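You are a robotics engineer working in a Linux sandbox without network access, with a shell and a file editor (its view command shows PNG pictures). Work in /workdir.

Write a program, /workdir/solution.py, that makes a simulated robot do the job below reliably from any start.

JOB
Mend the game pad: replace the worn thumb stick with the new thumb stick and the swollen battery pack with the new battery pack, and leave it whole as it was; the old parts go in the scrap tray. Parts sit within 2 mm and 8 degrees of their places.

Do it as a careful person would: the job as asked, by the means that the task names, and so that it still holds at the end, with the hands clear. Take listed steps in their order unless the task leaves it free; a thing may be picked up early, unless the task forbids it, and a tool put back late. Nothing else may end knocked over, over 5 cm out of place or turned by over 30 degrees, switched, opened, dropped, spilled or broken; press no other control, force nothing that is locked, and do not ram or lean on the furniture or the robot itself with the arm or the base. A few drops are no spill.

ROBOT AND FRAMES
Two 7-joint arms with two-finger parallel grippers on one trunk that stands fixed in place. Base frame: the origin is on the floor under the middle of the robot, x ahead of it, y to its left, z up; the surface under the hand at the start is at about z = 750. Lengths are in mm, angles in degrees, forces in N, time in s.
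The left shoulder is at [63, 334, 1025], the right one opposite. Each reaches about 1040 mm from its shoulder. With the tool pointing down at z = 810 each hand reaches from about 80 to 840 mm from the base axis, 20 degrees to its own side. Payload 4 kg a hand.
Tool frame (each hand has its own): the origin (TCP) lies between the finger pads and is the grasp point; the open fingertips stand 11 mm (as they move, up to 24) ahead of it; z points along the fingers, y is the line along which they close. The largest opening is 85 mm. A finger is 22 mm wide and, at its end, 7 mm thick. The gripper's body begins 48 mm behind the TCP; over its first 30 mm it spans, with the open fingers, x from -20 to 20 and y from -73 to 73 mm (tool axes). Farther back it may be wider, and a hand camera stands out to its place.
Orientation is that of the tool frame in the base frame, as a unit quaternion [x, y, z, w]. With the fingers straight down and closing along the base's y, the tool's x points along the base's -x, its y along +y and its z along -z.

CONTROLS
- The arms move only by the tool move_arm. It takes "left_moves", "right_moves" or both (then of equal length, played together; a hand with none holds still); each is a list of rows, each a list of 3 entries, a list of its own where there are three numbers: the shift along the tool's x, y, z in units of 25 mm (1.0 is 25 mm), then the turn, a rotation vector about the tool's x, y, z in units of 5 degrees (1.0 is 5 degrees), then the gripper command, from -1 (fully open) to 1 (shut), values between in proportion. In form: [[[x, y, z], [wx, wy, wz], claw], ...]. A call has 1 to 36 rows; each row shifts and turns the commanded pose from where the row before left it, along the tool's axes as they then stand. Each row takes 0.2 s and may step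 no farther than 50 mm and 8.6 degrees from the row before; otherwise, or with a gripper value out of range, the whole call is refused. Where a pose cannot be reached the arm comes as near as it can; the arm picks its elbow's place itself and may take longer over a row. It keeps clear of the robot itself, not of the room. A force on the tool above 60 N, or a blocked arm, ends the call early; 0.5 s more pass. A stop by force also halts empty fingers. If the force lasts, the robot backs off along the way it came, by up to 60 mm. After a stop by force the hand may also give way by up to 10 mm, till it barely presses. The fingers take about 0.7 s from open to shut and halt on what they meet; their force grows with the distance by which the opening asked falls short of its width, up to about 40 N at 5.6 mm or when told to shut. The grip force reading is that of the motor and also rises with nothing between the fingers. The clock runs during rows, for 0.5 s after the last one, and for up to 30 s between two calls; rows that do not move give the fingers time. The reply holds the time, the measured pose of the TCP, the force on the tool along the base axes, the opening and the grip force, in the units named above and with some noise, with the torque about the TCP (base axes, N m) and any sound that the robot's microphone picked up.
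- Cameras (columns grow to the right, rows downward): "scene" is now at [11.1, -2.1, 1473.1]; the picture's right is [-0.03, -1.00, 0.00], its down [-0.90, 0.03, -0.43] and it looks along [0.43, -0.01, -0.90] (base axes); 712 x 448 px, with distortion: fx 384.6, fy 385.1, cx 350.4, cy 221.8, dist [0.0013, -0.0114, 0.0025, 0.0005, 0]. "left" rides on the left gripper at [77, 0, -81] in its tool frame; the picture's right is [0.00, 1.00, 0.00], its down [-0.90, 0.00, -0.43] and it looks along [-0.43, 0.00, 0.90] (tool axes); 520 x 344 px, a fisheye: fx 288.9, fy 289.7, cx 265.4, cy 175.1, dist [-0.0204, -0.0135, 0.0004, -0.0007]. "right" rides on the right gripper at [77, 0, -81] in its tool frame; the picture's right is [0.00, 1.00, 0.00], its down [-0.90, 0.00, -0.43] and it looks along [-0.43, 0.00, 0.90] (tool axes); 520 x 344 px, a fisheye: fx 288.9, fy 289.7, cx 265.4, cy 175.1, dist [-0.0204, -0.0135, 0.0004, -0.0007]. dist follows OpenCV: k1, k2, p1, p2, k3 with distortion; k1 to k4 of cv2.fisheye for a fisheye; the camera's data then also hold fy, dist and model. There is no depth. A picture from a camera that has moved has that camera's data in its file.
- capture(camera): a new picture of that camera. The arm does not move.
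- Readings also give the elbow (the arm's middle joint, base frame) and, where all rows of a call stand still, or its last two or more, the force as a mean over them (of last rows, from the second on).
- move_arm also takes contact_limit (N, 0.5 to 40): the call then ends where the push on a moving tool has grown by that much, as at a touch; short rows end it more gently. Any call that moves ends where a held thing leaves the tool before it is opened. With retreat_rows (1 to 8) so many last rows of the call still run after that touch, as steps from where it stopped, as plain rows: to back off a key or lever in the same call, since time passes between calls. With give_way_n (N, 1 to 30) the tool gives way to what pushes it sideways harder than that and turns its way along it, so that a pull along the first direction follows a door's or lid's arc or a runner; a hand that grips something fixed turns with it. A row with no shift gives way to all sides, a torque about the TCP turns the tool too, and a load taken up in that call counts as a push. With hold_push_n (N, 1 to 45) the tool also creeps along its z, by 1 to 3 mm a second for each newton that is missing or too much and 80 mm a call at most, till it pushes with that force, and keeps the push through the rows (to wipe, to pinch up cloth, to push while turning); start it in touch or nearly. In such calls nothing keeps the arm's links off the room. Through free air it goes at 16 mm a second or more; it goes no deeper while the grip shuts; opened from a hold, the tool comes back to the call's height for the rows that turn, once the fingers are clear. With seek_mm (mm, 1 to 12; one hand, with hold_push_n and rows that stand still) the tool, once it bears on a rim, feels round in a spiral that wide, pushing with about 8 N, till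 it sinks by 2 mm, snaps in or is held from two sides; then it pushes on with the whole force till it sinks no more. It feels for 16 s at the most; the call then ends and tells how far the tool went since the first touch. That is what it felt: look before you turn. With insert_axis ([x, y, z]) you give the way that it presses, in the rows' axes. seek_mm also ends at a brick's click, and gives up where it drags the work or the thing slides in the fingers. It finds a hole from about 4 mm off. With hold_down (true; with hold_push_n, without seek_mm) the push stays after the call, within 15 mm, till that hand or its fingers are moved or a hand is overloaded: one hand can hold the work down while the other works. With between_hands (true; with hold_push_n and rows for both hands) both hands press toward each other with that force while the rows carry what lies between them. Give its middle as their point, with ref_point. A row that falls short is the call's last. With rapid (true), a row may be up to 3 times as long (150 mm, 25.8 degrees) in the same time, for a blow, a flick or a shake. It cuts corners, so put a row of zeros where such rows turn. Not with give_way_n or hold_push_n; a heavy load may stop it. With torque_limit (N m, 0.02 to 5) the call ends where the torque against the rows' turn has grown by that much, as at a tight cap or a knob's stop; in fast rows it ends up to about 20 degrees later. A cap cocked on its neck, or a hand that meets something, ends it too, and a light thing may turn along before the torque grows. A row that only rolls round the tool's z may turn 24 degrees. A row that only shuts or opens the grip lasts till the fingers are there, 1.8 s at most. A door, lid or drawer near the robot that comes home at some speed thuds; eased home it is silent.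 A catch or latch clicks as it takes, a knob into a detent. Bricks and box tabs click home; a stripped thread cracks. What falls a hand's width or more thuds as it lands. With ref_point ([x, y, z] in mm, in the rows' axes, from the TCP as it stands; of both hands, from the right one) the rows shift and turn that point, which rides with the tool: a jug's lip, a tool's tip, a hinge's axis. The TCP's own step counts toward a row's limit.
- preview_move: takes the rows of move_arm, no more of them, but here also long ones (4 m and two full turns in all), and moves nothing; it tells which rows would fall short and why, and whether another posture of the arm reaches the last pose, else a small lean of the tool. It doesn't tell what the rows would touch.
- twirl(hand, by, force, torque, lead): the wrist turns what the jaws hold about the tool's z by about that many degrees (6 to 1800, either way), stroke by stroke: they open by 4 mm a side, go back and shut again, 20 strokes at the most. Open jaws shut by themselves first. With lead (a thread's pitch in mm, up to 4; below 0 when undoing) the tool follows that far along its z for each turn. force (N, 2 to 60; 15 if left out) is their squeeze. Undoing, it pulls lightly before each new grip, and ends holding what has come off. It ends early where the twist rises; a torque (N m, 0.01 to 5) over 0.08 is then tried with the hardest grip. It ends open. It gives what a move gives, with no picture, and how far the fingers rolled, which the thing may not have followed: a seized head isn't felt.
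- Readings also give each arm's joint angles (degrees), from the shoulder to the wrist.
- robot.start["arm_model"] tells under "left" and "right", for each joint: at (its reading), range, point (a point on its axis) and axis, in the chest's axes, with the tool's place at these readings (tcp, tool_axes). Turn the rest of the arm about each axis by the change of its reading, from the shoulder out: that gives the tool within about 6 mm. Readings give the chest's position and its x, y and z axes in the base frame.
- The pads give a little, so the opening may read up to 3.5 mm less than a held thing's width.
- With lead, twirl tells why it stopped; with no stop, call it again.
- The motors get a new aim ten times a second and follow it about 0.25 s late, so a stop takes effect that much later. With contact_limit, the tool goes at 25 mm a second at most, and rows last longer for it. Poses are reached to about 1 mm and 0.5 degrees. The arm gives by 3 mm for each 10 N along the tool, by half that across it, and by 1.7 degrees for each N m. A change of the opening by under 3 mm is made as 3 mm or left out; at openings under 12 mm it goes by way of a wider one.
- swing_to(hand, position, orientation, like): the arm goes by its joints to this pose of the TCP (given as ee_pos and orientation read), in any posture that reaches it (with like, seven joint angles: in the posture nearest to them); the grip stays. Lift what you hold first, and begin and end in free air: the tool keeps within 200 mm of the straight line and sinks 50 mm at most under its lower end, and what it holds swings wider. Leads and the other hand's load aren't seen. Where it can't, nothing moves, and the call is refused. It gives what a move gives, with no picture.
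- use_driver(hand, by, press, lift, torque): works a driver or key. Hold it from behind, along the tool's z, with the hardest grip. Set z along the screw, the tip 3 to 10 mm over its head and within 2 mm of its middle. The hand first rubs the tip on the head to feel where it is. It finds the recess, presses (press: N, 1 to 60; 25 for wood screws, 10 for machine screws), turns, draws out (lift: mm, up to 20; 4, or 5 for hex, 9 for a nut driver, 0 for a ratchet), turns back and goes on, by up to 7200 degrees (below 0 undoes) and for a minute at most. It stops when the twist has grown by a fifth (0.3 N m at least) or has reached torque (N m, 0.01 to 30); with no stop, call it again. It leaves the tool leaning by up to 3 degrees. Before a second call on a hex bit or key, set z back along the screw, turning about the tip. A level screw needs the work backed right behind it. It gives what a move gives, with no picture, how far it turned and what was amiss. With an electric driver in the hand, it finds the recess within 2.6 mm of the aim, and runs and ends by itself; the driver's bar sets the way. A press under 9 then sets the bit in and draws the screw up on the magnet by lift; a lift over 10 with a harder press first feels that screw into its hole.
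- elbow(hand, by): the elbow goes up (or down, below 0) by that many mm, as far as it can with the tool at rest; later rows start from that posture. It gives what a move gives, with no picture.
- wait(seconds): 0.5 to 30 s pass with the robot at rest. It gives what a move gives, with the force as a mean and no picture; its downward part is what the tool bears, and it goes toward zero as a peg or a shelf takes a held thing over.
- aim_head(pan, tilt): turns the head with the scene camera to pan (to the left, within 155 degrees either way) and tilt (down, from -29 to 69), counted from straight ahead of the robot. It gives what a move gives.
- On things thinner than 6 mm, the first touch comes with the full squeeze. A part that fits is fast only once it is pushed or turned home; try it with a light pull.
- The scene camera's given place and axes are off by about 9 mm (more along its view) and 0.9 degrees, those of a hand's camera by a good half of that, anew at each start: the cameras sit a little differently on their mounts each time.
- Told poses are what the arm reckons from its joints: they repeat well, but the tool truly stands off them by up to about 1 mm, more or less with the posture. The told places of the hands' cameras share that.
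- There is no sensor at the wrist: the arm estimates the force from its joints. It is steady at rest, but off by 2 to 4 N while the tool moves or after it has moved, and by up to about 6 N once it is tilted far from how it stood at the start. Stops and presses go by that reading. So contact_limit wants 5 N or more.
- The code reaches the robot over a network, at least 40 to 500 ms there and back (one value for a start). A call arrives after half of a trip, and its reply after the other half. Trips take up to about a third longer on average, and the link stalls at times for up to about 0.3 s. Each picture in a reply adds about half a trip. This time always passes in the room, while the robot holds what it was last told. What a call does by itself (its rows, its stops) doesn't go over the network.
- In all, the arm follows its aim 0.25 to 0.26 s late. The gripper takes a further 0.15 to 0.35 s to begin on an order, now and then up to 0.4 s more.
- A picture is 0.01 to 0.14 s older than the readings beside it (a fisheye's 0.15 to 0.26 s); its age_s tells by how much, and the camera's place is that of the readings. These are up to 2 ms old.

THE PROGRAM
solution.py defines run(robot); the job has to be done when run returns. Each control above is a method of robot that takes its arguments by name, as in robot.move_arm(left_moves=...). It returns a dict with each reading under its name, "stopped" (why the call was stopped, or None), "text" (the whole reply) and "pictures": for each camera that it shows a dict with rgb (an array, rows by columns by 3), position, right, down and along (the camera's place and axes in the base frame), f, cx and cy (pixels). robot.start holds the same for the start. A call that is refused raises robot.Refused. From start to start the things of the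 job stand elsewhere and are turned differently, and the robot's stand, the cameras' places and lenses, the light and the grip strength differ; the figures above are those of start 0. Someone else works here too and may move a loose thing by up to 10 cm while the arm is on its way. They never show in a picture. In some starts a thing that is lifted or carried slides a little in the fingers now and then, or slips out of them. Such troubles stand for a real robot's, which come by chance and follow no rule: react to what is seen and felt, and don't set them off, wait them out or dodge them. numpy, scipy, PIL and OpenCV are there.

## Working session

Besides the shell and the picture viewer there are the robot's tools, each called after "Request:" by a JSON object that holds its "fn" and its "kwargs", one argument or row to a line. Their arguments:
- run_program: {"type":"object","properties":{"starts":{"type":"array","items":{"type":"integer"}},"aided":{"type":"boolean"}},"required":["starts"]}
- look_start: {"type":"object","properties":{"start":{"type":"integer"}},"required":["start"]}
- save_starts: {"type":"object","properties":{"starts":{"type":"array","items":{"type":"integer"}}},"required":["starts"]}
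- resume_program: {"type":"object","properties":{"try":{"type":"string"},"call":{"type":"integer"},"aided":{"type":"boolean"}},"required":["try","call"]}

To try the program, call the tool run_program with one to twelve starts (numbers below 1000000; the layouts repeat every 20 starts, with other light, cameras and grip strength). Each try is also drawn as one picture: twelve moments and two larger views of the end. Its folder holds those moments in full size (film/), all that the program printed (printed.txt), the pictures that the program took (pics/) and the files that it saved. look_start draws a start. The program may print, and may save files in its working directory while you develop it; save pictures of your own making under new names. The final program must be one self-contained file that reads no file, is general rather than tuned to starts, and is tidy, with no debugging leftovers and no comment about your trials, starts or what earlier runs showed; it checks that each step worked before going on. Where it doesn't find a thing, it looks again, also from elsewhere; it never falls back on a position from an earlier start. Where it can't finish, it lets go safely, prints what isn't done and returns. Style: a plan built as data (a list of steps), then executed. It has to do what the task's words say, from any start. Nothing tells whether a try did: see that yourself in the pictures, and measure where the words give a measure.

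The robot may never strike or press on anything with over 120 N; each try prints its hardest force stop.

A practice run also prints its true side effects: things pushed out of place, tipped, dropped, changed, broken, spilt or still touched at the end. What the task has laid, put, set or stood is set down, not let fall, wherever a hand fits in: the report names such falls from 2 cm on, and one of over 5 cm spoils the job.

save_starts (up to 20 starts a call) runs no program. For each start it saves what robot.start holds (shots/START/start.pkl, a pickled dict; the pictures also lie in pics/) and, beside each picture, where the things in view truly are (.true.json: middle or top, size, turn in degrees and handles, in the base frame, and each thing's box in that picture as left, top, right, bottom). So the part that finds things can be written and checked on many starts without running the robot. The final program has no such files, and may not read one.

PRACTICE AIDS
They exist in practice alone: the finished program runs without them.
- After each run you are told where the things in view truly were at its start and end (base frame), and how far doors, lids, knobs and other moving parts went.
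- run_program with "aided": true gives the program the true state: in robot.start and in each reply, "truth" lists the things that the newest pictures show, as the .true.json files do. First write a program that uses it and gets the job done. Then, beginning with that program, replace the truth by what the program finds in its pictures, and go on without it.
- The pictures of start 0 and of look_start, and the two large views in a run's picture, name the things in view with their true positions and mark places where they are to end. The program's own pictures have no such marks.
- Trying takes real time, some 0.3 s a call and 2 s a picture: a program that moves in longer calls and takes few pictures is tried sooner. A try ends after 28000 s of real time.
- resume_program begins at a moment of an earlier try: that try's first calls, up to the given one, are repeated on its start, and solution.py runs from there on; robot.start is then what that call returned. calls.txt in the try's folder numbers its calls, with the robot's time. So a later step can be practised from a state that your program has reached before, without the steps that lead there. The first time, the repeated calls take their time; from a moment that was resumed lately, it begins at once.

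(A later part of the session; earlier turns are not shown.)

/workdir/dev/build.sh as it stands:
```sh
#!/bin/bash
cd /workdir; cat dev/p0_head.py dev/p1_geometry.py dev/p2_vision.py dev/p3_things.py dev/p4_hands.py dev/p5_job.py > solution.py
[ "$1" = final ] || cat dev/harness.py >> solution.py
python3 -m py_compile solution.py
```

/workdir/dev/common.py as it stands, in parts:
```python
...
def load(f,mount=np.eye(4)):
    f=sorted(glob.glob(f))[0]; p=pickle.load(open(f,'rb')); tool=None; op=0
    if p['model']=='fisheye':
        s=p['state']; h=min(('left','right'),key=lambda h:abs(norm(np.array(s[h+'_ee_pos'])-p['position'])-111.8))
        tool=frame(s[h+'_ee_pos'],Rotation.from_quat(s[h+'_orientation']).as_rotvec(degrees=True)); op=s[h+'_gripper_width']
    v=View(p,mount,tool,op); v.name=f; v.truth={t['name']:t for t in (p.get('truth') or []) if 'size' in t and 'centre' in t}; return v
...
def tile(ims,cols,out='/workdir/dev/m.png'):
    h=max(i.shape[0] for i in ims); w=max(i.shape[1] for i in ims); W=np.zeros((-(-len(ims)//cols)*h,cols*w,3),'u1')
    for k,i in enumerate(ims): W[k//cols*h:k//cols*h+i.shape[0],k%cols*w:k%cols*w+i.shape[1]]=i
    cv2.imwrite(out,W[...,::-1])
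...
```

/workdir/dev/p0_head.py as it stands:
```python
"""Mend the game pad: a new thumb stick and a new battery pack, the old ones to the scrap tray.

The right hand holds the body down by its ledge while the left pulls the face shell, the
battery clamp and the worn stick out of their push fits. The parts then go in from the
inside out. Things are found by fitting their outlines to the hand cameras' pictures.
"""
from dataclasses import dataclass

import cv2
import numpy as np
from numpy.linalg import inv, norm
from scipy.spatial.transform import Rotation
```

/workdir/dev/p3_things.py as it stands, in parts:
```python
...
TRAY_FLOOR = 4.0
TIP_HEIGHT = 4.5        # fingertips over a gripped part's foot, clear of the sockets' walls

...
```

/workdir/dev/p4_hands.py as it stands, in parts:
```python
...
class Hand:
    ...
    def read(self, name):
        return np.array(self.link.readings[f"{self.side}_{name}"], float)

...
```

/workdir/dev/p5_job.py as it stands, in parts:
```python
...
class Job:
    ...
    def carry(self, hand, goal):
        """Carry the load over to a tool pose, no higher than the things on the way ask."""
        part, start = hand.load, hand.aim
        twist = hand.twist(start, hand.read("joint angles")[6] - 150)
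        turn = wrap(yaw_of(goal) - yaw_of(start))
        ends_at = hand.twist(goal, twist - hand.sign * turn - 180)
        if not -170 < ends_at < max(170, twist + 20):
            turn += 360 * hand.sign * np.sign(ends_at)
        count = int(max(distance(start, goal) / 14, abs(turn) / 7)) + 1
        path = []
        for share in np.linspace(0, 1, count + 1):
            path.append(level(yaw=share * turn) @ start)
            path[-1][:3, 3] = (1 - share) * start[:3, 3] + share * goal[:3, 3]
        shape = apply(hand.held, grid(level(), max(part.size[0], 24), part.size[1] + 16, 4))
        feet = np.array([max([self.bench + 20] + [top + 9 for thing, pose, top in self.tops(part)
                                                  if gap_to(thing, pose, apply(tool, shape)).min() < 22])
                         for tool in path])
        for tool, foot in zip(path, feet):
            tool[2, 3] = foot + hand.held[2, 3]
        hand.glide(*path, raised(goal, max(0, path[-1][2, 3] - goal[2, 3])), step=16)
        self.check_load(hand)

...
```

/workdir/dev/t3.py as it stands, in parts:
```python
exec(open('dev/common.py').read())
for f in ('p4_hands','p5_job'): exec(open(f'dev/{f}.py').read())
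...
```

Request:
{"fn": "resume_program", "kwargs": {
  "try": "011_start0",
  "call": 81,
  "aided": true
}}

```text
start 0: the program ran to its end; ended at 214 s after 13 calls; force stops 0; side effects: wm stick old is still touched; picture: runs/012_start0/film.png
truly, at the start (base frame, mm): game pad body middle [394.0, 47.0, 759.0], turned -64.0 degrees; battery pack middle [284.0, 225.0, 754.0], turned 107.0 degrees; thumb stick middle [393.0, 262.0, 763.0], turned -17.0 degrees; face shell middle [394.0, 47.0, 772.0], turned -64.0 degrees; worn thumb stick middle [375.0, 84.0, 777.0], turned -64.0 degrees; scrap tray top [350.0, -155.0, 754.0], turned -90.0 degrees; heating plate plug middle [555.0, -130.0, 783.0], turned 90.0 degrees; toothbrush middle [545.0, 360.0, 758.0], turned 94.0 degrees; cleaning sponge middle [550.0, 500.0, 761.0]; scrap tray middle [350.0, -155.0, 764.0], turned -90.0 degrees; spare battery middle [630.0, 355.0, 752.0], turned 85.0 degrees; spare battery middle [635.0, 480.0, 752.0], turned 94.0 degrees; small plastic cup middle [648.0, 550.0, 770.0], turned 90.0 degrees; heating plate cord middle [662.0, -65.0, 762.0]; alcohol pad tin middle [555.0, 595.0, 757.0], turned 90.0 degrees; lid middle [638.0, 677.0, 860.0], turned -90.0 degrees
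truly, at the end (base frame, mm): game pad body middle [394.0, 47.0, 759.0], turned -64.0 degrees; battery pack middle [284.0, 225.0, 754.0], turned 107.0 degrees; thumb stick middle [393.0, 262.0, 763.0], turned -17.0 degrees; battery clamp middle [322.0, 164.0, 756.0], turned -63.0 degrees; face shell middle [293.0, -8.0, 759.0], turned -78.0 degrees; worn thumb stick middle [371.0, 18.0, 792.0], turned -48.0 degrees; swollen battery pack middle [400.0, 37.0, 767.0], turned -64.0 degrees; scrap tray top [350.0, -155.0, 754.0], turned -90.0 degrees; scrap tray middle [350.0, -155.0, 764.0], turned -90.0 degrees; heating plate plug middle [555.0, -130.0, 783.0], turned 90.0 degrees; heating plate middle [640.0, 150.0, 790.0], turned 90.0 degrees; heating plate cord middle [662.0, -65.0, 762.0]; toothbrush middle [545.0, 360.0, 758.0], turned 94.0 degrees; spare battery middle [630.0, 355.0, 752.0], turned 85.0 degrees
0 [377.2, 85.0, 807.7] [1.4, 0.1, -0.9] 22.0 39.8 [('game p', [394.0, 47.0, 759.0], -64.0, 0), ('worn t', [377.0, 85.0, 792.0], -63.0, 0)] 
1 [375.9, 84.8, 809.4] [1.9, 0.0, -1.6] 22.0 39.9 [('game p', [394.0, 47.0, 759.0], -64.0, 0), ('worn t', [376.0, 84.0, 794.0], -63.0, 0)] 
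None
2 [374.8, 71.6, 809.0] [1.0, -0.7, -0.4] 22.0 40.8 [('game p', [394.0, 47.0, 759.0], -64.0, 0), ('worn t', [375.0, 71.0, 791.0], -60.0, 0)] 
None
3 [373.9, 58.6, 809.4] [0.8, 0.4, 0.5] 22.0 39.4 [('game p', [394.0, 47.0, 759.0], -64.0, 0), ('worn t', [374.0, 58.0, 792.0], -57.0, 0)] 
None
4 [372.8, 45.4, 809.6] [0.3, 0.5, -0.5] 22.0 39.4 [('game p', [394.0, 47.0, 759.0], -64.0, 0), ('worn t', [373.0, 45.0, 792.0], -54.0, 0)] 
None
5 [371.3, 32.0, 809.5] [1.3, 0.5, -0.6] 22.0 39.5 [('game p', [394.0, 47.0, 759.0], -64.0, 0), ('worn t', [371.0, 32.0, 792.0], -51.0, 0)] 
None
6 [370.9, 18.8, 809.3] [0.7, 0.0, -0.2] 22.0 39.7 [('game p', [394.0, 47.0, 759.0], -64.0, 0), ('worn t', [371.0, 18.0, 792.0], -48.0, 0)]
```

```bash
cd /workdir; python3 - <<'E'
import re
s=open('dev/p5_job.py').read()
s=s.replace("[top + 9 for thing","[top + 17 for thing")
open('dev/p5_job.py','w').write(s)
s=open('dev/p3_things.py').read()
s=s.replace("TIP_HEIGHT = 4.5 ","TIP_HEIGHT = 3.8 ")
open('dev/p3_things.py','w').write(s)
E
dev/build.sh
```

```text
(no output)
```

Request:
{"fn": "run_program", "kwargs": {
  "starts": [0],
  "aided": true
}}

```text
start 0: the program ran to its end; ended at 567 s after 244 calls; force stops 0; side effects: none; picture: runs/013_start0/film.png
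truly, at the start (base frame, mm): game pad body middle [394.0, 47.0, 759.0], turned -64.0 degrees; battery pack middle [284.0, 225.0, 754.0], turned 107.0 degrees; thumb stick middle [393.0, 262.0, 763.0], turned -17.0 degrees; face shell middle [394.0, 47.0, 772.0], turned -64.0 degrees; worn thumb stick middle [375.0, 84.0, 777.0], turned -64.0 degrees; scrap tray top [350.0, -155.0, 754.0], turned -90.0 degrees; heating plate plug middle [555.0, -130.0, 783.0], turned 90.0 degrees; toothbrush middle [545.0, 360.0, 758.0], turned 94.0 degrees; cleaning sponge middle [550.0, 500.0, 761.0]; scrap tray middle [350.0, -155.0, 764.0], turned -90.0 degrees; spare battery middle [630.0, 355.0, 752.0], turned 85.0 degrees; spare battery middle [635.0, 480.0, 752.0], turned 94.0 degrees; small plastic cup middle [648.0, 550.0, 770.0], turned 90.0 degrees; heating plate cord middle [662.0, -65.0, 762.0]; alcohol pad tin middle [555.0, 595.0, 757.0], turned 90.0 degrees; lid middle [638.0, 677.0, 860.0], turned -90.0 degrees
truly, at the end (base frame, mm): game pad body middle [399.0, 45.0, 759.0], turned -65.0 degrees; thumb stick middle [382.0, 82.0, 777.0], turned -153.0 degrees; face shell middle [399.0, 45.0, 772.0], turned -65.0 degrees; worn thumb stick middle [380.0, -155.0, 767.0], turned -10.0 degrees; swollen battery pack middle [327.0, -156.0, 758.0], turned -9.0 degrees; scrap tray top [350.0, -155.0, 754.0], turned -90.0 degrees; cleaning sponge middle [550.0, 500.0, 761.0]; alcohol pad tin middle [555.0, 595.0, 757.0], turned 90.0 degrees; toothbrush middle [545.0, 360.0, 758.0], turned 94.0 degrees; lid middle [638.0, 677.0, 860.0], turned -90.0 degrees; spare battery middle [635.0, 480.0, 752.0], turned 94.0 degrees; small plastic cup middle [648.0, 550.0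, 770.0], turned 90.0 degrees; big plastic cup middle [650.0, 611.0, 785.0], turned 90.0 degrees; alcohol bottle middle [638.0, 677.0, 806.0], turned -90.0 degrees; scrap tray middle [350.0, -155.0, 764.0], turned -90.0 degrees; spare battery middle [630.0, 355.0, 752.0], turned 85.0 degrees
```

```bash
cd /workdir; sed -n '/> scrap worn/,$p' runs/013_start0/log.txt | cut -c1-230 | grep -v "cap left"
```

```text
> scrap worn thumb stick
> take_out worn thumb stick
> view_pad left
65   l move 7 t167 P 307.6 157.5 919.7 F 1.2 0.0 -0.3 w 46.8 j -85 121 160 
66   l swin 0 t170 P 391.8 54.2 920.0 F -0.1 -0.5 -0.4 w 46.8 j -59 98 170 
67   l move 7 t172 P 392.7 54.3 864.8 F 1.1 -1.6 1.0 w 46.8 j -58 103 163 
68   l move 3 t174 P 392.5 54.3 865.1 F 1.0 -1.4 0.9 w 85.2 j -58 103 163 
      pad True (395.0 49.7 750.1 y-62.9 t0.0)
70   l move 3 t176 P 392.7 53.9 864.9 F 2.1 -1.6 1.3 w 34.4 j -58 103 163 
71   l move 10 t179 P 376.3 86.1 826.6 F 1.7 -0.5 1.0 w 34.4 j -56 111 160 
72   l move 9 cont=7 t182 P 376.3 85.9 790.8 F 1.1 -0.3 1.4 w 34.4 j -52 113 156 
73   l move 3 t184 P 376.1 86.0 791.2 F 1.5 -0.1 2.0 w 22.0 j -52 113 156 
75   l move 11 t187 P 376.3 85.8 806.8 F 1.5 -1.1 -0.6 w 22.0 j -53 112 158  heard: pop
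        TRUE wstick 376 85 792 y-63 t0
      held (-0.0 0.4 28.1 y-0.2 t0.3)
77   r move 8 t190 P 433.4 -26.8 825.9 F 1.1 -0.8 -2.3 w 0.0 j -4 100 26 
        TRUE body 394 48 759 y-64 t0; wstick 377 85 792 y-63 t0; spack 399 37 767 y-64 t0
78   r move 4 t192 P 433.7 -26.9 840.3 F 1.6 -0.5 -1.9 w 0.0 j -4 99 25 
79   r move 6 t194 P 433.6 -26.8 920.2 F 2.3 1.2 -2.3 w 0.0 j -2 94 18 
80   r swin 0 t198 P 311.3 -505.4 1009.8 F 3.0 -0.5 -0.7 w 0.0 j 7 111 -54 
81   r move 5 t200 P 311.5 -505.2 1009.7 F 3.0 -0.5 -0.7 w 0.0 j 7 111 -54 
> carry left
82   l move 24 t206 P 356.8 -156.1 825.6 F 1.4 -0.3 -0.8 w 22.0 j -39 75 107 
        TRUE wstick 357 -157 811 y-10 t0
      spot scrap tray (351.9 -154.0 750.1 y-179.7 t0.0) 0.84
> set_down left
> carry left
84   l move 7 t209 P 379.0 -153.9 823.7 F 0.2 -0.6 0.4 w 22.0 j -39 73 109 
        TRUE wstick 379 -154 809 y-10 t0
86   l move 13 cont=7 t213 P 379.3 -154.1 782.4 F 0.8 -0.6 0.1 w 22.0 j -37 74 108 stopped in row 13 (left hand): TOUCH
        TRUE wstick 379 -155 767 y-10 t0
87   l move 3 t214 P 379.3 -154.2 782.4 F 1.1 -0.7 -0.3 w 32.8 j -37 74 108 
        TRUE wstick 380 -155 767 y-10 t0
88   l move 8 t217 P 379.2 -153.7 834.8 F 1.2 -0.2 -0.4 w 32.8 j -39 72 110 
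> install new thumb stick
> pick_up new thumb stick
90   l move 7 t219 P 379.8 -154.0 919.9 F -0.6 -0.9 -1.8 w 32.8 j -42 66 113 
91   l swin 0 t230 P 395.5 265.1 920.0 F 0.0 -1.0 -0.5 w 32.8 j 3 116 -75 
92   l move 8 t232 P 395.4 264.6 827.6 F 0.8 0.2 0.2 w 32.8 j 0 123 -76 
93   l move 3 t234 P 395.5 264.5 827.7 F 0.9 0.3 0.3 w 52.0 j 0 123 -76 
      spot new thumb stick (393.6 262.4 750.1 y-106.6 t0.0) 0.99
95   l move 3 t237 P 395.5 264.5 827.7 F 0.9 0.5 0.4 w 33.6 j 0 123 -76 
96   l move 6 t239 P 393.9 261.9 812.6 F 0.4 0.0 0.2 w 33.6 j 2 125 -81 
97   l move 9 cont=7 t241 P 394.0 261.5 777.8 F 0.8 0.1 0.4 w 33.6 j 2 126 -81 
98   l move 3 t243 P 393.9 261.5 778.1 F 1.0 0.2 0.3 w 22.0 j 2 126 -81 
        TRUE nstick 394 262 764 y-17 t0
100   l move 6 t246 P 394.0 262.0 792.6 F 0.3 -0.1 -1.7 w 22.0 j 2 125 -81 
        TRUE nstick 394 262 778 y-17 t0
      held (0.8 0.0 28.0 y0.3 t0.0)
> carry left
102   l move 25 t252 P 348.6 139.8 816.4 F 0.3 -1.1 -1.9 w 22.0 j -34 122 -3 
        TRUE nstick 349 139 802 y-153 t0
      pad True (395.2 49.9 750.1 y-63.1 t0.0)
> carry left
104   l move 10 t256 P 376.7 86.6 817.2 F 0.3 0.7 -2.3 w 22.0 j -34 112 -4 
        TRUE nstick 377 86 803 y-153 t0
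106   l move 5 cont=7 t258 P 376.5 86.4 799.4 F 1.4 -0.5 -1.4 w 22.0 j -32 113 -6 
        TRUE nstick 376 85 785 y-153 t0
107   l move 4 t260 P 376.6 86.4 799.3 F 1.3 -0.6 -1.2 w 22.0 j -32 113 -6 
        TRUE nstick 377 85 785 y-153 t0
        TRUE nstick 377 86 785 y-153 t0
109   l move 7 cont=7 t262 P 377.0 86.2 792.2 F 1.1 0.1 0.8 w 22.0 j -31 113 -6 stopped in row 7 (left hand): TOUCH
        TRUE body 395 48 759 y-64 t0; nstick 377 85 778 y-153 t0; spack 400 38 767 y-65 t0
111   l move 8 hold=26 t265 P 377.3 86.3 790.9 F -3.4 4.1 26.2 w 22.0 j -31 114 -6  heard: snap
        TRUE nstick 377 85 776 y-153 t0; spack 401 37 767 y-65 t0
113   l move 3 t268 P 377.4 86.5 791.0 F 0.1 0.1 0.4 w 32.8 j -31 113 -6 
        TRUE nstick 377 85 777 y-153 t0
114   l move 7 t270 P 376.2 87.1 824.2 F 1.4 -1.4 1.2 w 32.8 j -34 112 -3 
115   l move 4 t272 P 376.7 86.7 835.1 F -0.2 -0.6 -1.1 w 32.8 j -35 111 -2 
> scrap swollen battery pack
> take_out swollen battery pack
> view_pad left
117   l move 7 t274 P 376.2 86.6 920.2 F 0.7 -0.5 -1.1 w 32.8 j -41 105 4 
118   l swin 0 t284 P 392.9 54.7 919.6 F 1.8 0.0 -0.1 w 32.8 j -60 98 170 
119   l move 7 t286 P 393.1 53.9 865.4 F 1.0 0.9 -0.6 w 32.8 j -58 103 163 
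120   l move 3 t288 P 393.2 53.9 865.5 F 1.1 0.8 -0.6 w 85.2 j -58 103 163 
      pad True (395.5 49.4 750.1 y-63.9 t0.0)
122   l move 3 t291 P 393.2 53.9 865.5 F 1.2 0.9 -0.6 w 40.0 j -58 103 163 
123   l move 10 t294 P 400.8 38.4 807.4 F 0.9 0.4 1.1 w 40.0 j -53 103 160 
124   l move 5 cont=7 t295 P 401.4 38.9 790.2 F 0.4 0.0 0.8 w 40.0 j -51 103 159 
125   l move 3 t297 P 401.2 38.7 790.8 F 0.2 -0.2 1.8 w 28.0 j -51 103 158 
        TRUE body 396 49 759 y-63 t0; nstick 378 85 777 y-152 t0; spack 401 38 768 y-63 t0
127   l move 11 t301 P 401.0 38.4 805.9 F 1.0 -0.6 -1.3 w 28.0 j -53 103 159 
        TRUE spack 401 37 783 y-63 t0
      held (0.2 -0.4 27.7 y0.3 t0.3)
> carry left
129   l move 23 t307 P 361.3 -155.9 825.1 F 1.3 -1.4 -1.2 w 28.0 j -39 75 107 
        TRUE spack 362 -156 802 y-10 t0
      spot scrap tray (351.5 -154.6 750.1 y-179.6 t0.0) 0.91
> set_down left
> carry left
131   l move 8 t310 P 327.2 -154.5 823.1 F 0.9 -0.4 -0.1 w 28.0 j -39 80 103 
        TRUE spack 328 -155 800 y-10 t0
133   l move 13 cont=7 t314 P 327.0 -155.1 782.2 F 1.0 -0.6 0.6 w 28.0 j -37 81 101 stopped in row 13 (left hand): TOUCH
        TRUE spack 327 -156 759 y-9 t0
134   l move 3 t315 P 327.1 -155.0 782.1 F 1.2 -0.7 0.2 w 38.8 j -37 81 101 
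        TRUE spack 327 -156 758 y-9 t0
135   l move 8 t318 P 327.3 -154.5 834.8 F 0.7 -1.1 0.3 w 38.8 j -39 79 103 
> install new battery pack
> pick_up new battery pack
> calibrate right
137   l move 7 t320 P 327.6 -154.7 920.1 F 0.4 -0.1 -1.5 w 38.8 j -42 73 106 
138   l swin 0 t329 P 313.0 504.4 1009.9 F 2.2 -1.0 0.3 w 38.8 j 5 111 -55 
139   l move 5 t331 P 313.0 504.5 1010.0 F 1.4 -0.6 0.1 w 38.8 j 5 111 -54 
140   r move 3 t333 P 311.5 -505.2 1009.7 F 0.6 -0.5 0.8 w 85.2 j 7 111 -54 
141   r swin 0 t343 P 384.3 50.7 920.2 F 1.6 0.0 2.2 w 85.2 j 0 86 124 
142   r move 6 t345 P 383.7 50.1 873.9 F 3.0 0.4 1.6 w 85.2 j 0 90 124 
143   cap right taken
      spot game pad body (387.0 40.5 750.1 y-63.8 t0.0) 0.72
144   r move 5 t348 P 384.4 50.7 920.5 F 1.7 0.9 0.4 w 85.2 j 0 86 125 
145   r swin 0 t352 P 389.4 11.9 919.9 F -0.4 0.0 0.1 w 85.2 j 1 107 81 
146   r move 6 t354 P 388.2 11.6 871.4 F 0.5 -1.9 1.9 w 85.2 j -2 110 87 
147   cap right taken
      spot game pad body (386.0 56.0 750.1 y-63.3 t0.0) 0.93
148   r move 5 t356 P 388.5 11.6 919.3 F -0.4 -0.7 -0.8 w 85.2 j 0 107 81 
149   r swin 0 t364 P 397.1 57.5 920.2 F 1.2 -1.2 1.6 w 85.2 j 0 83 -43 
150   r move 6 t366 P 396.8 56.4 874.4 F -1.1 0.1 0.8 w 85.2 j 0 87 -43 
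151   cap right taken
      spot game pad body (403.2 58.9 750.1 y-63.2 t0.0) 0.74
152   r move 5 t369 P 397.0 56.7 919.9 F 1.5 -0.6 -0.6 w 85.2 j 0 84 -43 
153   r swin 0 t375 P 396.4 86.9 920.9 F 2.7 -1.4 -0.4 w 85.2 j 3 60 -137 
154   r move 7 t377 P 396.1 86.0 870.0 F 1.2 0.1 0.9 w 85.2 j 1 63 -139 
155   cap right taken
      spot game pad body (407.4 43.9 750.1 y-63.2 t0.0) 0.92
      mount [ 6.5  5.8 -0.4] [-0.51  0.86 -0.64] bench 750.12
156   r move 5 t380 P 396.3 85.9 920.1 F 0.7 -0.3 2.2 w 85.2 j 2 60 -137 
157   r swin 0 t382 P 285.3 229.1 920.4 F 0.0 -0.2 -0.2 w 85.2 j 0 60 -140 
158   r move 8 t384 P 285.1 228.1 827.4 F 1.9 1.2 -1.2 w 85.2 j 0 68 -141 
159   r move 3 t386 P 285.1 228.1 826.3 F 1.9 0.3 -0.4 w 58.4 j 0 68 -141 
160   cap right taken
      spot new battery pack (284.7 225.7 750.1 y108.6 t0.0) 1.00
161   r move 3 t388 P 285.1 228.1 826.3 F 1.9 0.3 -0.4 w 40.4 j 0 68 -141 
162   r move 7 t391 P 284.1 225.4 794.1 F 0.4 -0.4 1.5 w 40.4 j 0 70 -138 
163   r move 5 cont=7 t392 P 284.3 226.2 777.1 F -0.5 -1.8 1.3 w 40.4 j 0 70 -138 
164   r move 3 t394 P 284.3 226.2 777.2 F -0.4 -1.9 1.6 w 28.0 j 0 70 -138 
        TRUE npack 285 225 755 y109 t0
165   cap right taken
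166   r move 6 t397 P 284.3 225.7 791.9 F 1.1 0.0 -0.8 w 28.0 j 0 70 -138 
        TRUE npack 285 225 769 y109 t0
167   cap right taken
      held (0.1 -0.5 27.1 y-1.1 t0.2)
> carry right
168   r move 34 t405 P 428.9 -16.0 814.6 F -1.0 1.0 0.6 w 28.0 j -47 95 40 
        TRUE npack 428 -15 792 y-63 t0
169   cap right taken
      pad True (395.1 47.8 750.1 y-62.3 t0.0)
> carry right
170   r move 11 t409 P 401.0 36.9 833.5 F 1.3 0.0 -1.4 w 28.0 j -48 91 35 
        TRUE npack 401 38 811 y-63 t0
171   cap right taken
172   r move 9 cont=7 t412 P 400.5 37.4 797.8 F 1.0 0.0 0.6 w 28.0 j -46 92 34 
        TRUE npack 400 38 775 y-63 t0
173   r move 4 t413 P 400.9 37.6 798.2 F 1.0 -0.1 0.7 w 28.0 j -46 92 34 
        TRUE npack 400 39 776 y-63 t0
174   cap right taken
175   r move 7 cont=7 t416 P 401.4 37.1 791.1 F 0.5 -0.1 2.7 w 28.0 j -45 93 33 stopped in row 7 (right hand): TOUCH
        TRUE npack 401 38 769 y-63 t0; nstick 378 86 777 y-152 t0
176   cap right taken
177   cap right taken
178   r move 3 t419 P 401.4 37.1 791.1 F 0.5 0.1 2.1 w 38.8 j -45 93 33 
        TRUE npack 401 38 767 y-63 t0
179   r move 7 t421 P 400.4 37.2 835.0 F 1.7 -0.4 1.0 w 38.8 j -48 91 36 
180   cap right taken
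> install battery clamp
> pick_up battery clamp
181   r move 7 t424 P 400.5 37.3 920.2 F 1.6 -1.4 -0.6 w 38.8 j -52 85 41 
182   r swin 0 t430 P 311.5 -505.3 1009.6 F 2.7 1.0 0.9 w 38.8 j 3 111 -54 
183   r move 5 t431 P 310.6 -505.2 1010.8 F 2.3 0.3 -1.0 w 38.8 j 3 111 -54 
184   l swin 0 t436 P 307.7 156.9 920.1 F 1.8 -0.3 1.4 w 38.8 j -1 122 27 
185   l move 8 t439 P 307.1 157.1 826.4 F 0.7 0.6 1.3 w 38.8 j -1 130 28 
186   l move 3 t441 P 307.2 157.0 826.5 F 0.6 0.5 1.3 w 66.0 j -1 130 28 
      spot battery clamp (307.8 157.4 750.1 y-64.8 t0.0) 0.76
188   l move 3 t444 P 307.2 157.0 826.5 F 0.6 0.3 1.2 w 47.6 j -1 130 28 
189   l move 7 t446 P 307.9 157.0 796.3 F -0.3 -0.7 0.4 w 48.0 j -1 132 28 
190   l move 5 cont=7 t448 P 308.0 156.9 776.5 F 1.3 0.2 0.6 w 48.0 j -1 132 28 
191   l move 3 t450 P 308.1 156.9 776.5 F 1.6 -0.2 0.8 w 36.0 j -1 133 28 
        TRUE clamp 308 156 756 y-64 t0
193   l move 6 t452 P 307.6 157.3 791.6 F 1.5 -0.5 -0.1 w 36.0 j -1 132 28 
        TRUE clamp 308 157 771 y-64 t0
        TRUE clamp 307 157 771 y-64 t0
      held (-0.1 -0.1 26.4 y178.4 t0.1)
> carry left
195   l move 14 t456 P 374.3 91.1 833.9 F 0.8 -0.9 -0.8 w 35.6 j 0 113 26 
        TRUE clamp 374 90 811 y-64 t2
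      pad True (396.9 50.2 750.1 y-62.9 t0.0)
> carry left
197   l move 11 t460 P 402.4 39.3 815.7 F -0.5 -0.4 0.0 w 35.6 j 0 104 23 
        TRUE clamp 402 38 793 y-64 t2
199   l move 5 cont=7 t462 P 402.9 39.0 797.6 F 1.4 -1.1 -0.4 w 35.6 j 0 104 23 
        TRUE clamp 403 38 775 y-64 t2
200   l move 4 t464 P 402.6 39.2 797.6 F 1.3 -0.8 -0.7 w 35.6 j 0 104 23 
        TRUE clamp 402 39 775 y-64 t2
202   l move 7 cont=7 t466 P 402.7 39.3 792.5 F 1.6 -0.9 -0.1 w 35.6 j 0 104 23 stopped in row 6 (left hand): TOUCH
        TRUE body 397 49 759 y-63 t0; npack 403 38 767 y-63 t0; nstick 379 86 777 y-152 t0; clamp 403 38 770 y-64 t2
204   l move 8 hold=26 seek=3 t484 P 403.8 35.5 792.1 F 2.5 1.6 6.9 w 35.6 j -1 104 22  the left tool went since the first touch: [1.2, -3.5, -0.1]
        TRUE body 399 46 759 y-64 t0; npack 404 35 767 y-65 t0; nstick 382 83 777 y-153 t0; clamp 404 35 770 y-64 t2
        TRUE nstick 381 83 777 y-153 t0
206   l move 3 t487 P 403.9 35.7 792.3 F 1.1 -0.4 -0.2 w 46.8 j -1 104 22 
        TRUE clamp 404 35 770 y-64 t0
207   l move 7 t489 P 401.4 35.7 831.7 F -1.0 -1.2 -0.1 w 46.8 j -1 103 22 
208   l move 3 t490 P 401.3 35.9 834.7 F -0.7 -0.4 -0.3 w 46.8 j -1 102 22 
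> install face shell
> pick_up face shell
210   l move 7 t493 P 401.2 35.6 920.5 F 0.5 -0.9 0.2 w 46.8 j -2 96 22 
211   l swin 0 t495 P 293.6 -7.2 920.5 F 1.1 -0.5 0.2 w 46.8 j -1 104 21 
212   l move 8 t497 P 293.5 -6.5 822.3 F 1.0 -0.1 0.9 w 46.8 j -2 111 20 
213   l move 3 t499 P 293.5 -6.5 822.4 F 1.1 -0.1 0.8 w 85.2 j -2 111 20 
      spot face shell (293.8 -6.6 750.1 y-77.2 t0.0) 0.95
215   l move 3 t502 P 293.5 -6.5 822.4 F 1.1 0.1 0.7 w 70.4 j -2 111 20 
216   l move 7 t504 P 293.7 -7.3 798.2 F 0.6 0.5 1.0 w 70.4 j -1 112 20 
217   l move 7 cont=7 t506 P 293.3 -6.9 773.1 F 0.8 -0.2 0.7 w 70.4 j -1 113 20 
218   l move 3 t509 P 293.5 -7.3 773.5 F 1.9 -0.3 5.3 w 58.4 j -1 113 19 
220   l move 6 t511 P 293.5 -7.1 787.7 F -0.2 -1.0 -0.9 w 58.4 j -1 112 19 
        TRUE shell 293 -8 773 y-78 t0
      held (-0.2 -0.8 23.4 y-180.0 t0.0)
> carry left
222   l move 10 t515 P 334.0 17.5 814.3 F 0.2 -1.4 -0.5 w 58.0 j 1 110 15 
        TRUE shell 334 17 799 y-64 t0
      pad True (399.3 47.8 750.1 y-64.0 t0.0)
> carry left
224   l move 12 t518 P 398.3 46.9 831.0 F -0.2 -1.2 -0.2 w 58.0 j 2 105 25 
        TRUE shell 398 46 816 y-64 t0
226   l move 10 cont=7 t522 P 398.1 47.0 794.6 F 0.8 -0.4 0.5 w 58.0 j 1 106 25 
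        TRUE shell 398 46 780 y-64 t0
227   l move 4 t523 P 398.1 47.0 794.9 F 0.7 -0.6 0.7 w 58.0 j 1 106 25 
229   l move 7 cont=7 t526 P 398.4 46.8 787.8 F 1.2 -0.1 2.0 w 58.0 j 1 106 25 stopped in row 7 (left hand): TOUCH
        TRUE body 398 46 759 y-65 t0; shell 398 46 773 y-65 t0
231   l move 8 hold=30 t529 P 398.8 46.4 786.6 F -4.6 6.0 30.3 w 58.0 j 1 106 26  heard: snap
        TRUE body 399 45 759 y-65 t0; nstick 381 82 777 y-153 t0; clamp 404 34 770 y-64 t0; shell 399 45 772 y-65 t0
233   l move 3 t532 P 399.2 46.2 786.7 F 1.1 0.0 0.6 w 69.2 j 1 106 25 
        TRUE npack 405 35 767 y-65 t0; nstick 382 82 777 y-153 t0; clamp 405 34 770 y-64 t0
234   l move 7 t534 P 398.6 46.8 820.9 F 0.9 -0.5 -0.5 w 69.2 j 1 105 25 
235   l move 4 t535 P 398.2 47.1 835.6 F 0.4 -1.0 -0.9 w 69.2 j 1 104 25 
> finish
> view_pad left
237   l move 7 t538 P 398.4 46.5 920.1 F -0.1 -0.5 0.2 w 69.2 j 0 98 24 
238   l swin 0 t546 P 396.9 52.4 920.3 F 0.8 0.2 -0.3 w 69.2 j -59 97 171 
239   l move 7 t548 P 397.2 52.1 864.7 F 0.1 0.3 1.6 w 69.2 j -59 102 164 
240   l move 3 t550 P 397.2 52.1 864.8 F -0.1 0.2 1.8 w 85.2 j -59 102 164 
      pad True (399.7 46.2 750.1 y-64.2 t0.0)
242   l move 5 t553 P 397.4 52.2 919.6 F 0.2 0.5 0.3 w 85.2 j -65 97 167 
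243   l swin 0 t565 P 313.2 504.2 1010.0 F 1.6 -1.6 -0.7 w 85.2 j 3 111 -55 
244   l move 5 t567 P 313.2 504.2 1010.0 F 1.7 -1.4 -0.8 w 85.2 j 3 111 -55 
cpu 13.784505317999999
```

```bash
cd /workdir; ls -l --time-style=full-iso runs/013_start0/pics/*.png | awk '{print $7,$9}' | sed -n '1,200p' | awk 'NR%6==1'; ls -l --time-style=full-iso runs/013_start0/cap* | awk '{print $7,$9}' | awk 'NR%8==1'; ls -l --time-style=full-iso runs/013_start0 | grep -v cap_; nproc; uptime; free -g
```

```text
00:00:00.000000000 runs/013_start0/pics/000_left.png
00:00:00.000000000 runs/013_start0/pics/023_left.png
00:00:00.000000000 runs/013_start0/pics/051_left.png
00:00:00.000000000 runs/013_start0/pics/076_left.png
00:00:00.000000000 runs/013_start0/pics/106_left.png
00:00:00.000000000 runs/013_start0/pics/129_left.png
00:00:00.000000000 runs/013_start0/pics/153_left.png
00:00:00.000000000 runs/013_start0/pics/177_right.png
00:00:00.000000000 runs/013_start0/pics/201_right.png
00:00:00.000000000 runs/013_start0/pics/221_left.png
00:00:00.000000000 runs/013_start0/pics/238_left.png
00:00:00.000000000 runs/013_start0/pics/260_left.png
00:00:00.000000000 runs/013_start0/pics/279_left.png
02:35:06.732006657 runs/013_start0/cap_007_scene.pkl
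02:38:25.291894685 runs/013_start0/cap_038_left.pkl
02:41:38.430983823 runs/013_start0/cap_064_left.pkl
02:45:26.302715157 runs/013_start0/cap_099_left.pkl
02:47:18.434413063 runs/013_start0/cap_121_left.pkl
02:49:45.110891292 runs/013_start0/cap_151_right.pkl
02:51:22.180209084 runs/013_start0/cap_176_right.pkl
02:52:22.619153452 runs/013_start0/cap_201_left.pkl
02:53:42.810239454 runs/013_start0/cap_225_left.pkl
total 39224
-rw-r--r-- 1 agent agent    4912 1970-01-01 00:00:00.000000000 +0000 calls.txt
drwxr-xr-x 2 agent agent    4096 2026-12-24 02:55:57.307330152 +0000 film
-rw-r--r-- 1 agent agent 1515553 1970-01-01 00:00:00.000000000 +0000 film.png
-rw-r--r-- 1 agent agent   21318 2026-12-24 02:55:01.452611502 +0000 log.txt
drwxr-xr-x 2 agent agent    4096 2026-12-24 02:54:45.519146123 +0000 pics
-rw-r--r-- 1 agent agent       0 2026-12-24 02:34:32.452673581 +0000 printed.txt
-rw-r--r-- 1 agent agent   52350 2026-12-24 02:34:31.945740019 +0000 solution.py
2
 02:56:16 up  1:37,  0 users,  load average: 0.01, 0.04, 0.00
               total        used        free      shared  buff/cache   available
Mem:               3           0           3           0           0           3
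Swap:              0           0           0
```

View /workdir/runs/013_start0/film.png

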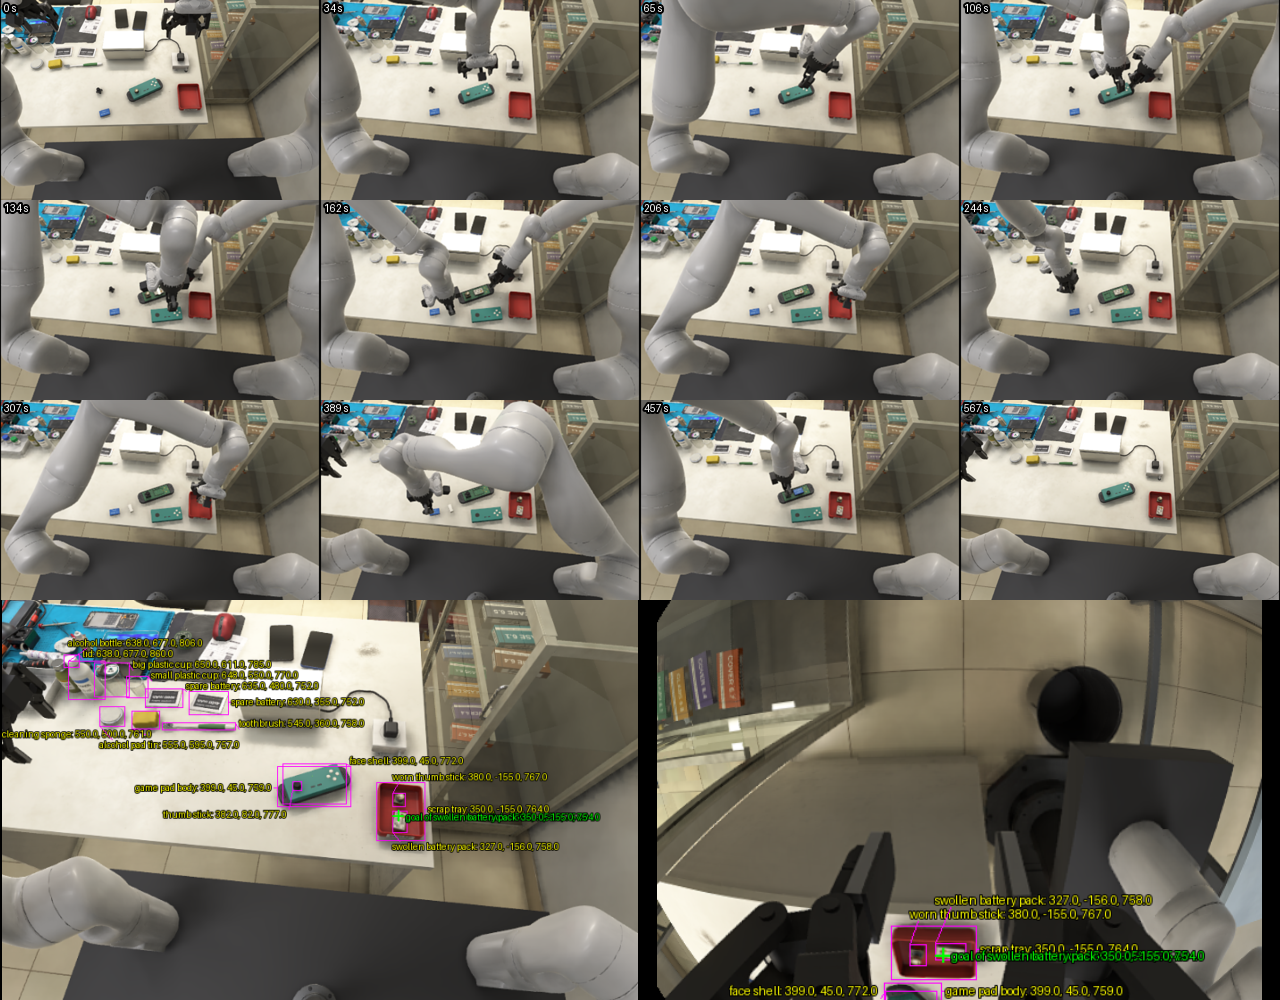

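```bash
cd /workdir
cat > dev/t4.py <<'E'
exec(open('dev/common.py').read())
ims=[]
for n in map(int,sys.argv[3:]):
    v=load('runs/%s*/cap_%03d_*.pkl'%(sys.argv[1],n)); im=(255*(v.picture['rgb']/255)**.75).astype('u1').copy()
    cv2.putText(im,str(n),(5,20),0,.7,(255,0,0),2); ims.append(im)
tile(ims,int(sys.argv[2]))
E
python3 dev/t4.py 013 3 103 108 116 169 174 180 196 201 209 223 228 236
```

```text
(no output)
```

View /workdir/dev/m.png

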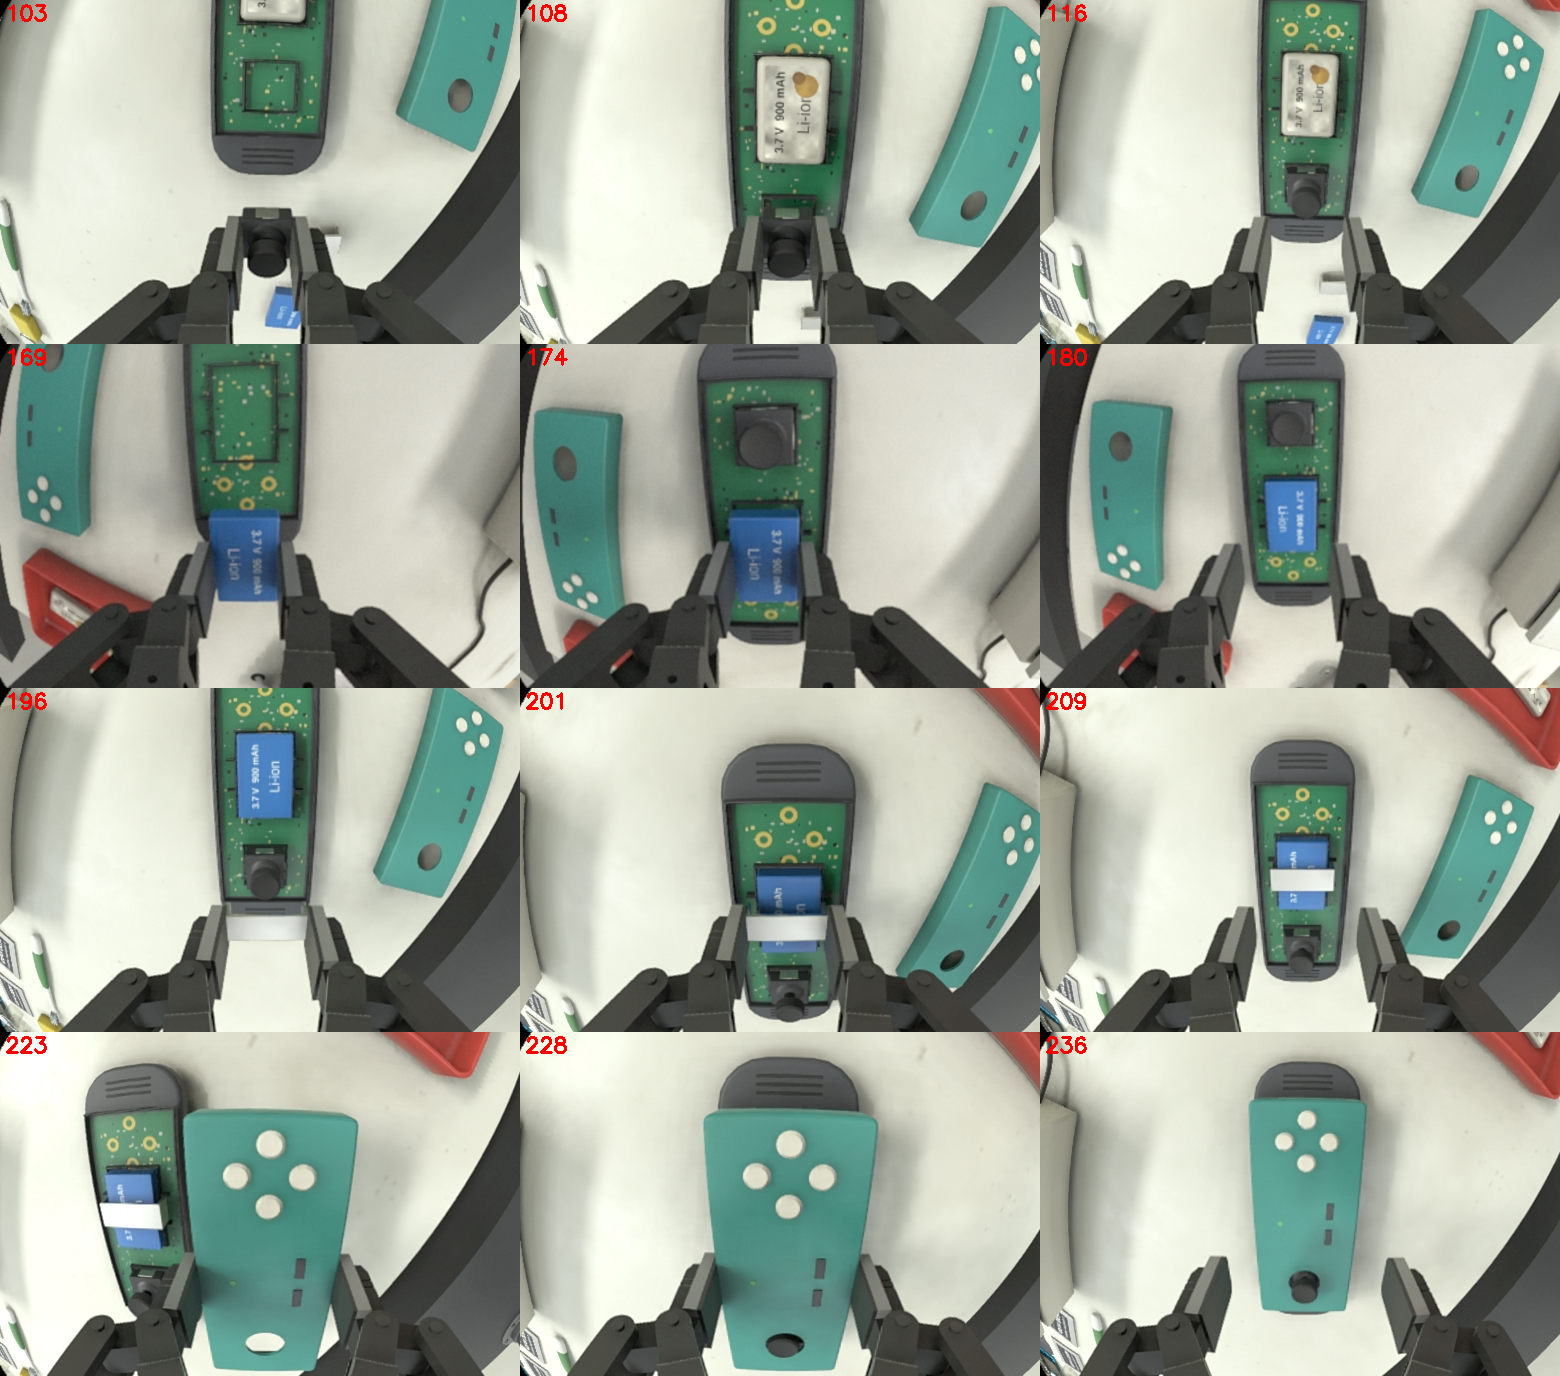

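```bash
cd /workdir; sed -n '/set_aside battery clamp/,/scrap worn/p' runs/013_start0/log.txt | cut -c1-170 | sed -n '8,22p'; ls runs/008_start0/*.pkl | tail -12 | xargs -n1 basename | tr '\n' ' '; ls runs/009_start0/*.pkl runs/010_start0/*.pkl | tr '\n' ' '; python3 dev/t4.py 013 3 69 76 83 89 136 187
```

```text
51   cap left taken
      pad True (394.6 49.8 750.1 y-62.8 t0.0)
52   l move 3 t142 P 391.6 53.3 865.4 F 1.9 -0.4 0.0 w 48.0 j -58 103 163 
53   l move 10 t145 P 399.6 38.1 808.0 F 1.4 0.7 0.1 w 48.0 j -53 103 159 
54   l move 5 cont=7 t147 P 399.6 39.3 790.1 F 1.0 -0.1 0.7 w 48.0 j -51 104 158 
55   l move 3 t149 P 400.5 39.1 790.4 F -0.1 0.0 1.4 w 35.6 j -51 103 158  heard: pop
        TRUE body 395 49 759 y-63 t0
56   cap left taken
57   l move 11 t152 P 399.9 39.2 806.0 F 0.2 0.1 -2.0 w 35.6 j -52 103 159 
        TRUE clamp 400 38 784 y-63 t0
58   cap left taken
      held (0.2 -0.1 27.3 y-0.2 t0.4)
> free_place left battery clamp
> set_down left
> carry left
cap_05_left.pkl cap_06_left.pkl cap_07_right.pkl cap_08_left.pkl cap_09_left.pkl cap_10_left.pkl cap_11_right.pkl cap_12_left.pkl cap_13_left.pkl cap_14_left.pkl cap_15_left.pkl cap_16_left.pkl runs/010_start0/cap_00_scene.pkl runs/010_start0/cap_01_scene.pkl runs/010_start0/cap_02_scene.pkl runs/010_start0/cap_03_pad.pkl runs/010_start0/cap_04_pad.pkl runs/010_start0/cap_05_pad.pkl runs/010_start0/cap_06_pad.pkl runs/010_start0/cap_07_pad.pkl runs/010_start0/cap_08_pad.pkl runs/010_start0/cap_09_pad.pkl runs/010_start0/cap_10_shell.pkl runs/010_start0/cap_11_shell.pkl runs/010_start0/cap_12_shell.pkl runs/010_start0/cap_13_shell.pkl runs/010_start0/cap_14_shell.pkl runs/010_start0/cap_15_shell.pkl runs/010_start0/cap_16_shell.pkl runs/010_start0/cap_17_clamp.pkl runs/010_start0/cap_18_clamp.pkl runs/010_start0/cap_19_clamp.pkl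 runs/010_start0/cap_20_clamp.pkl runs/010_start0/cap_21_stick.pkl runs/010_start0/cap_22_stick.pkl runs/010_start0/cap_23_stick.pkl runs/010_start0/cap_24_stick.pkl runs/010_start0/cap_25_stick.pkl runs/010_start0/cap_26_stick.pkl runs/010_start0/cap_27_pack.pkl runs/010_start0/cap_28_pack.pkl runs/010_start0/cap_29_pack.pkl runs/010_start0/cap_30_high.pkl runs/010_start0/cap_31_high.pkl ls: cannot access 'runs/009_start0/*.pkl': No such file or directory
```

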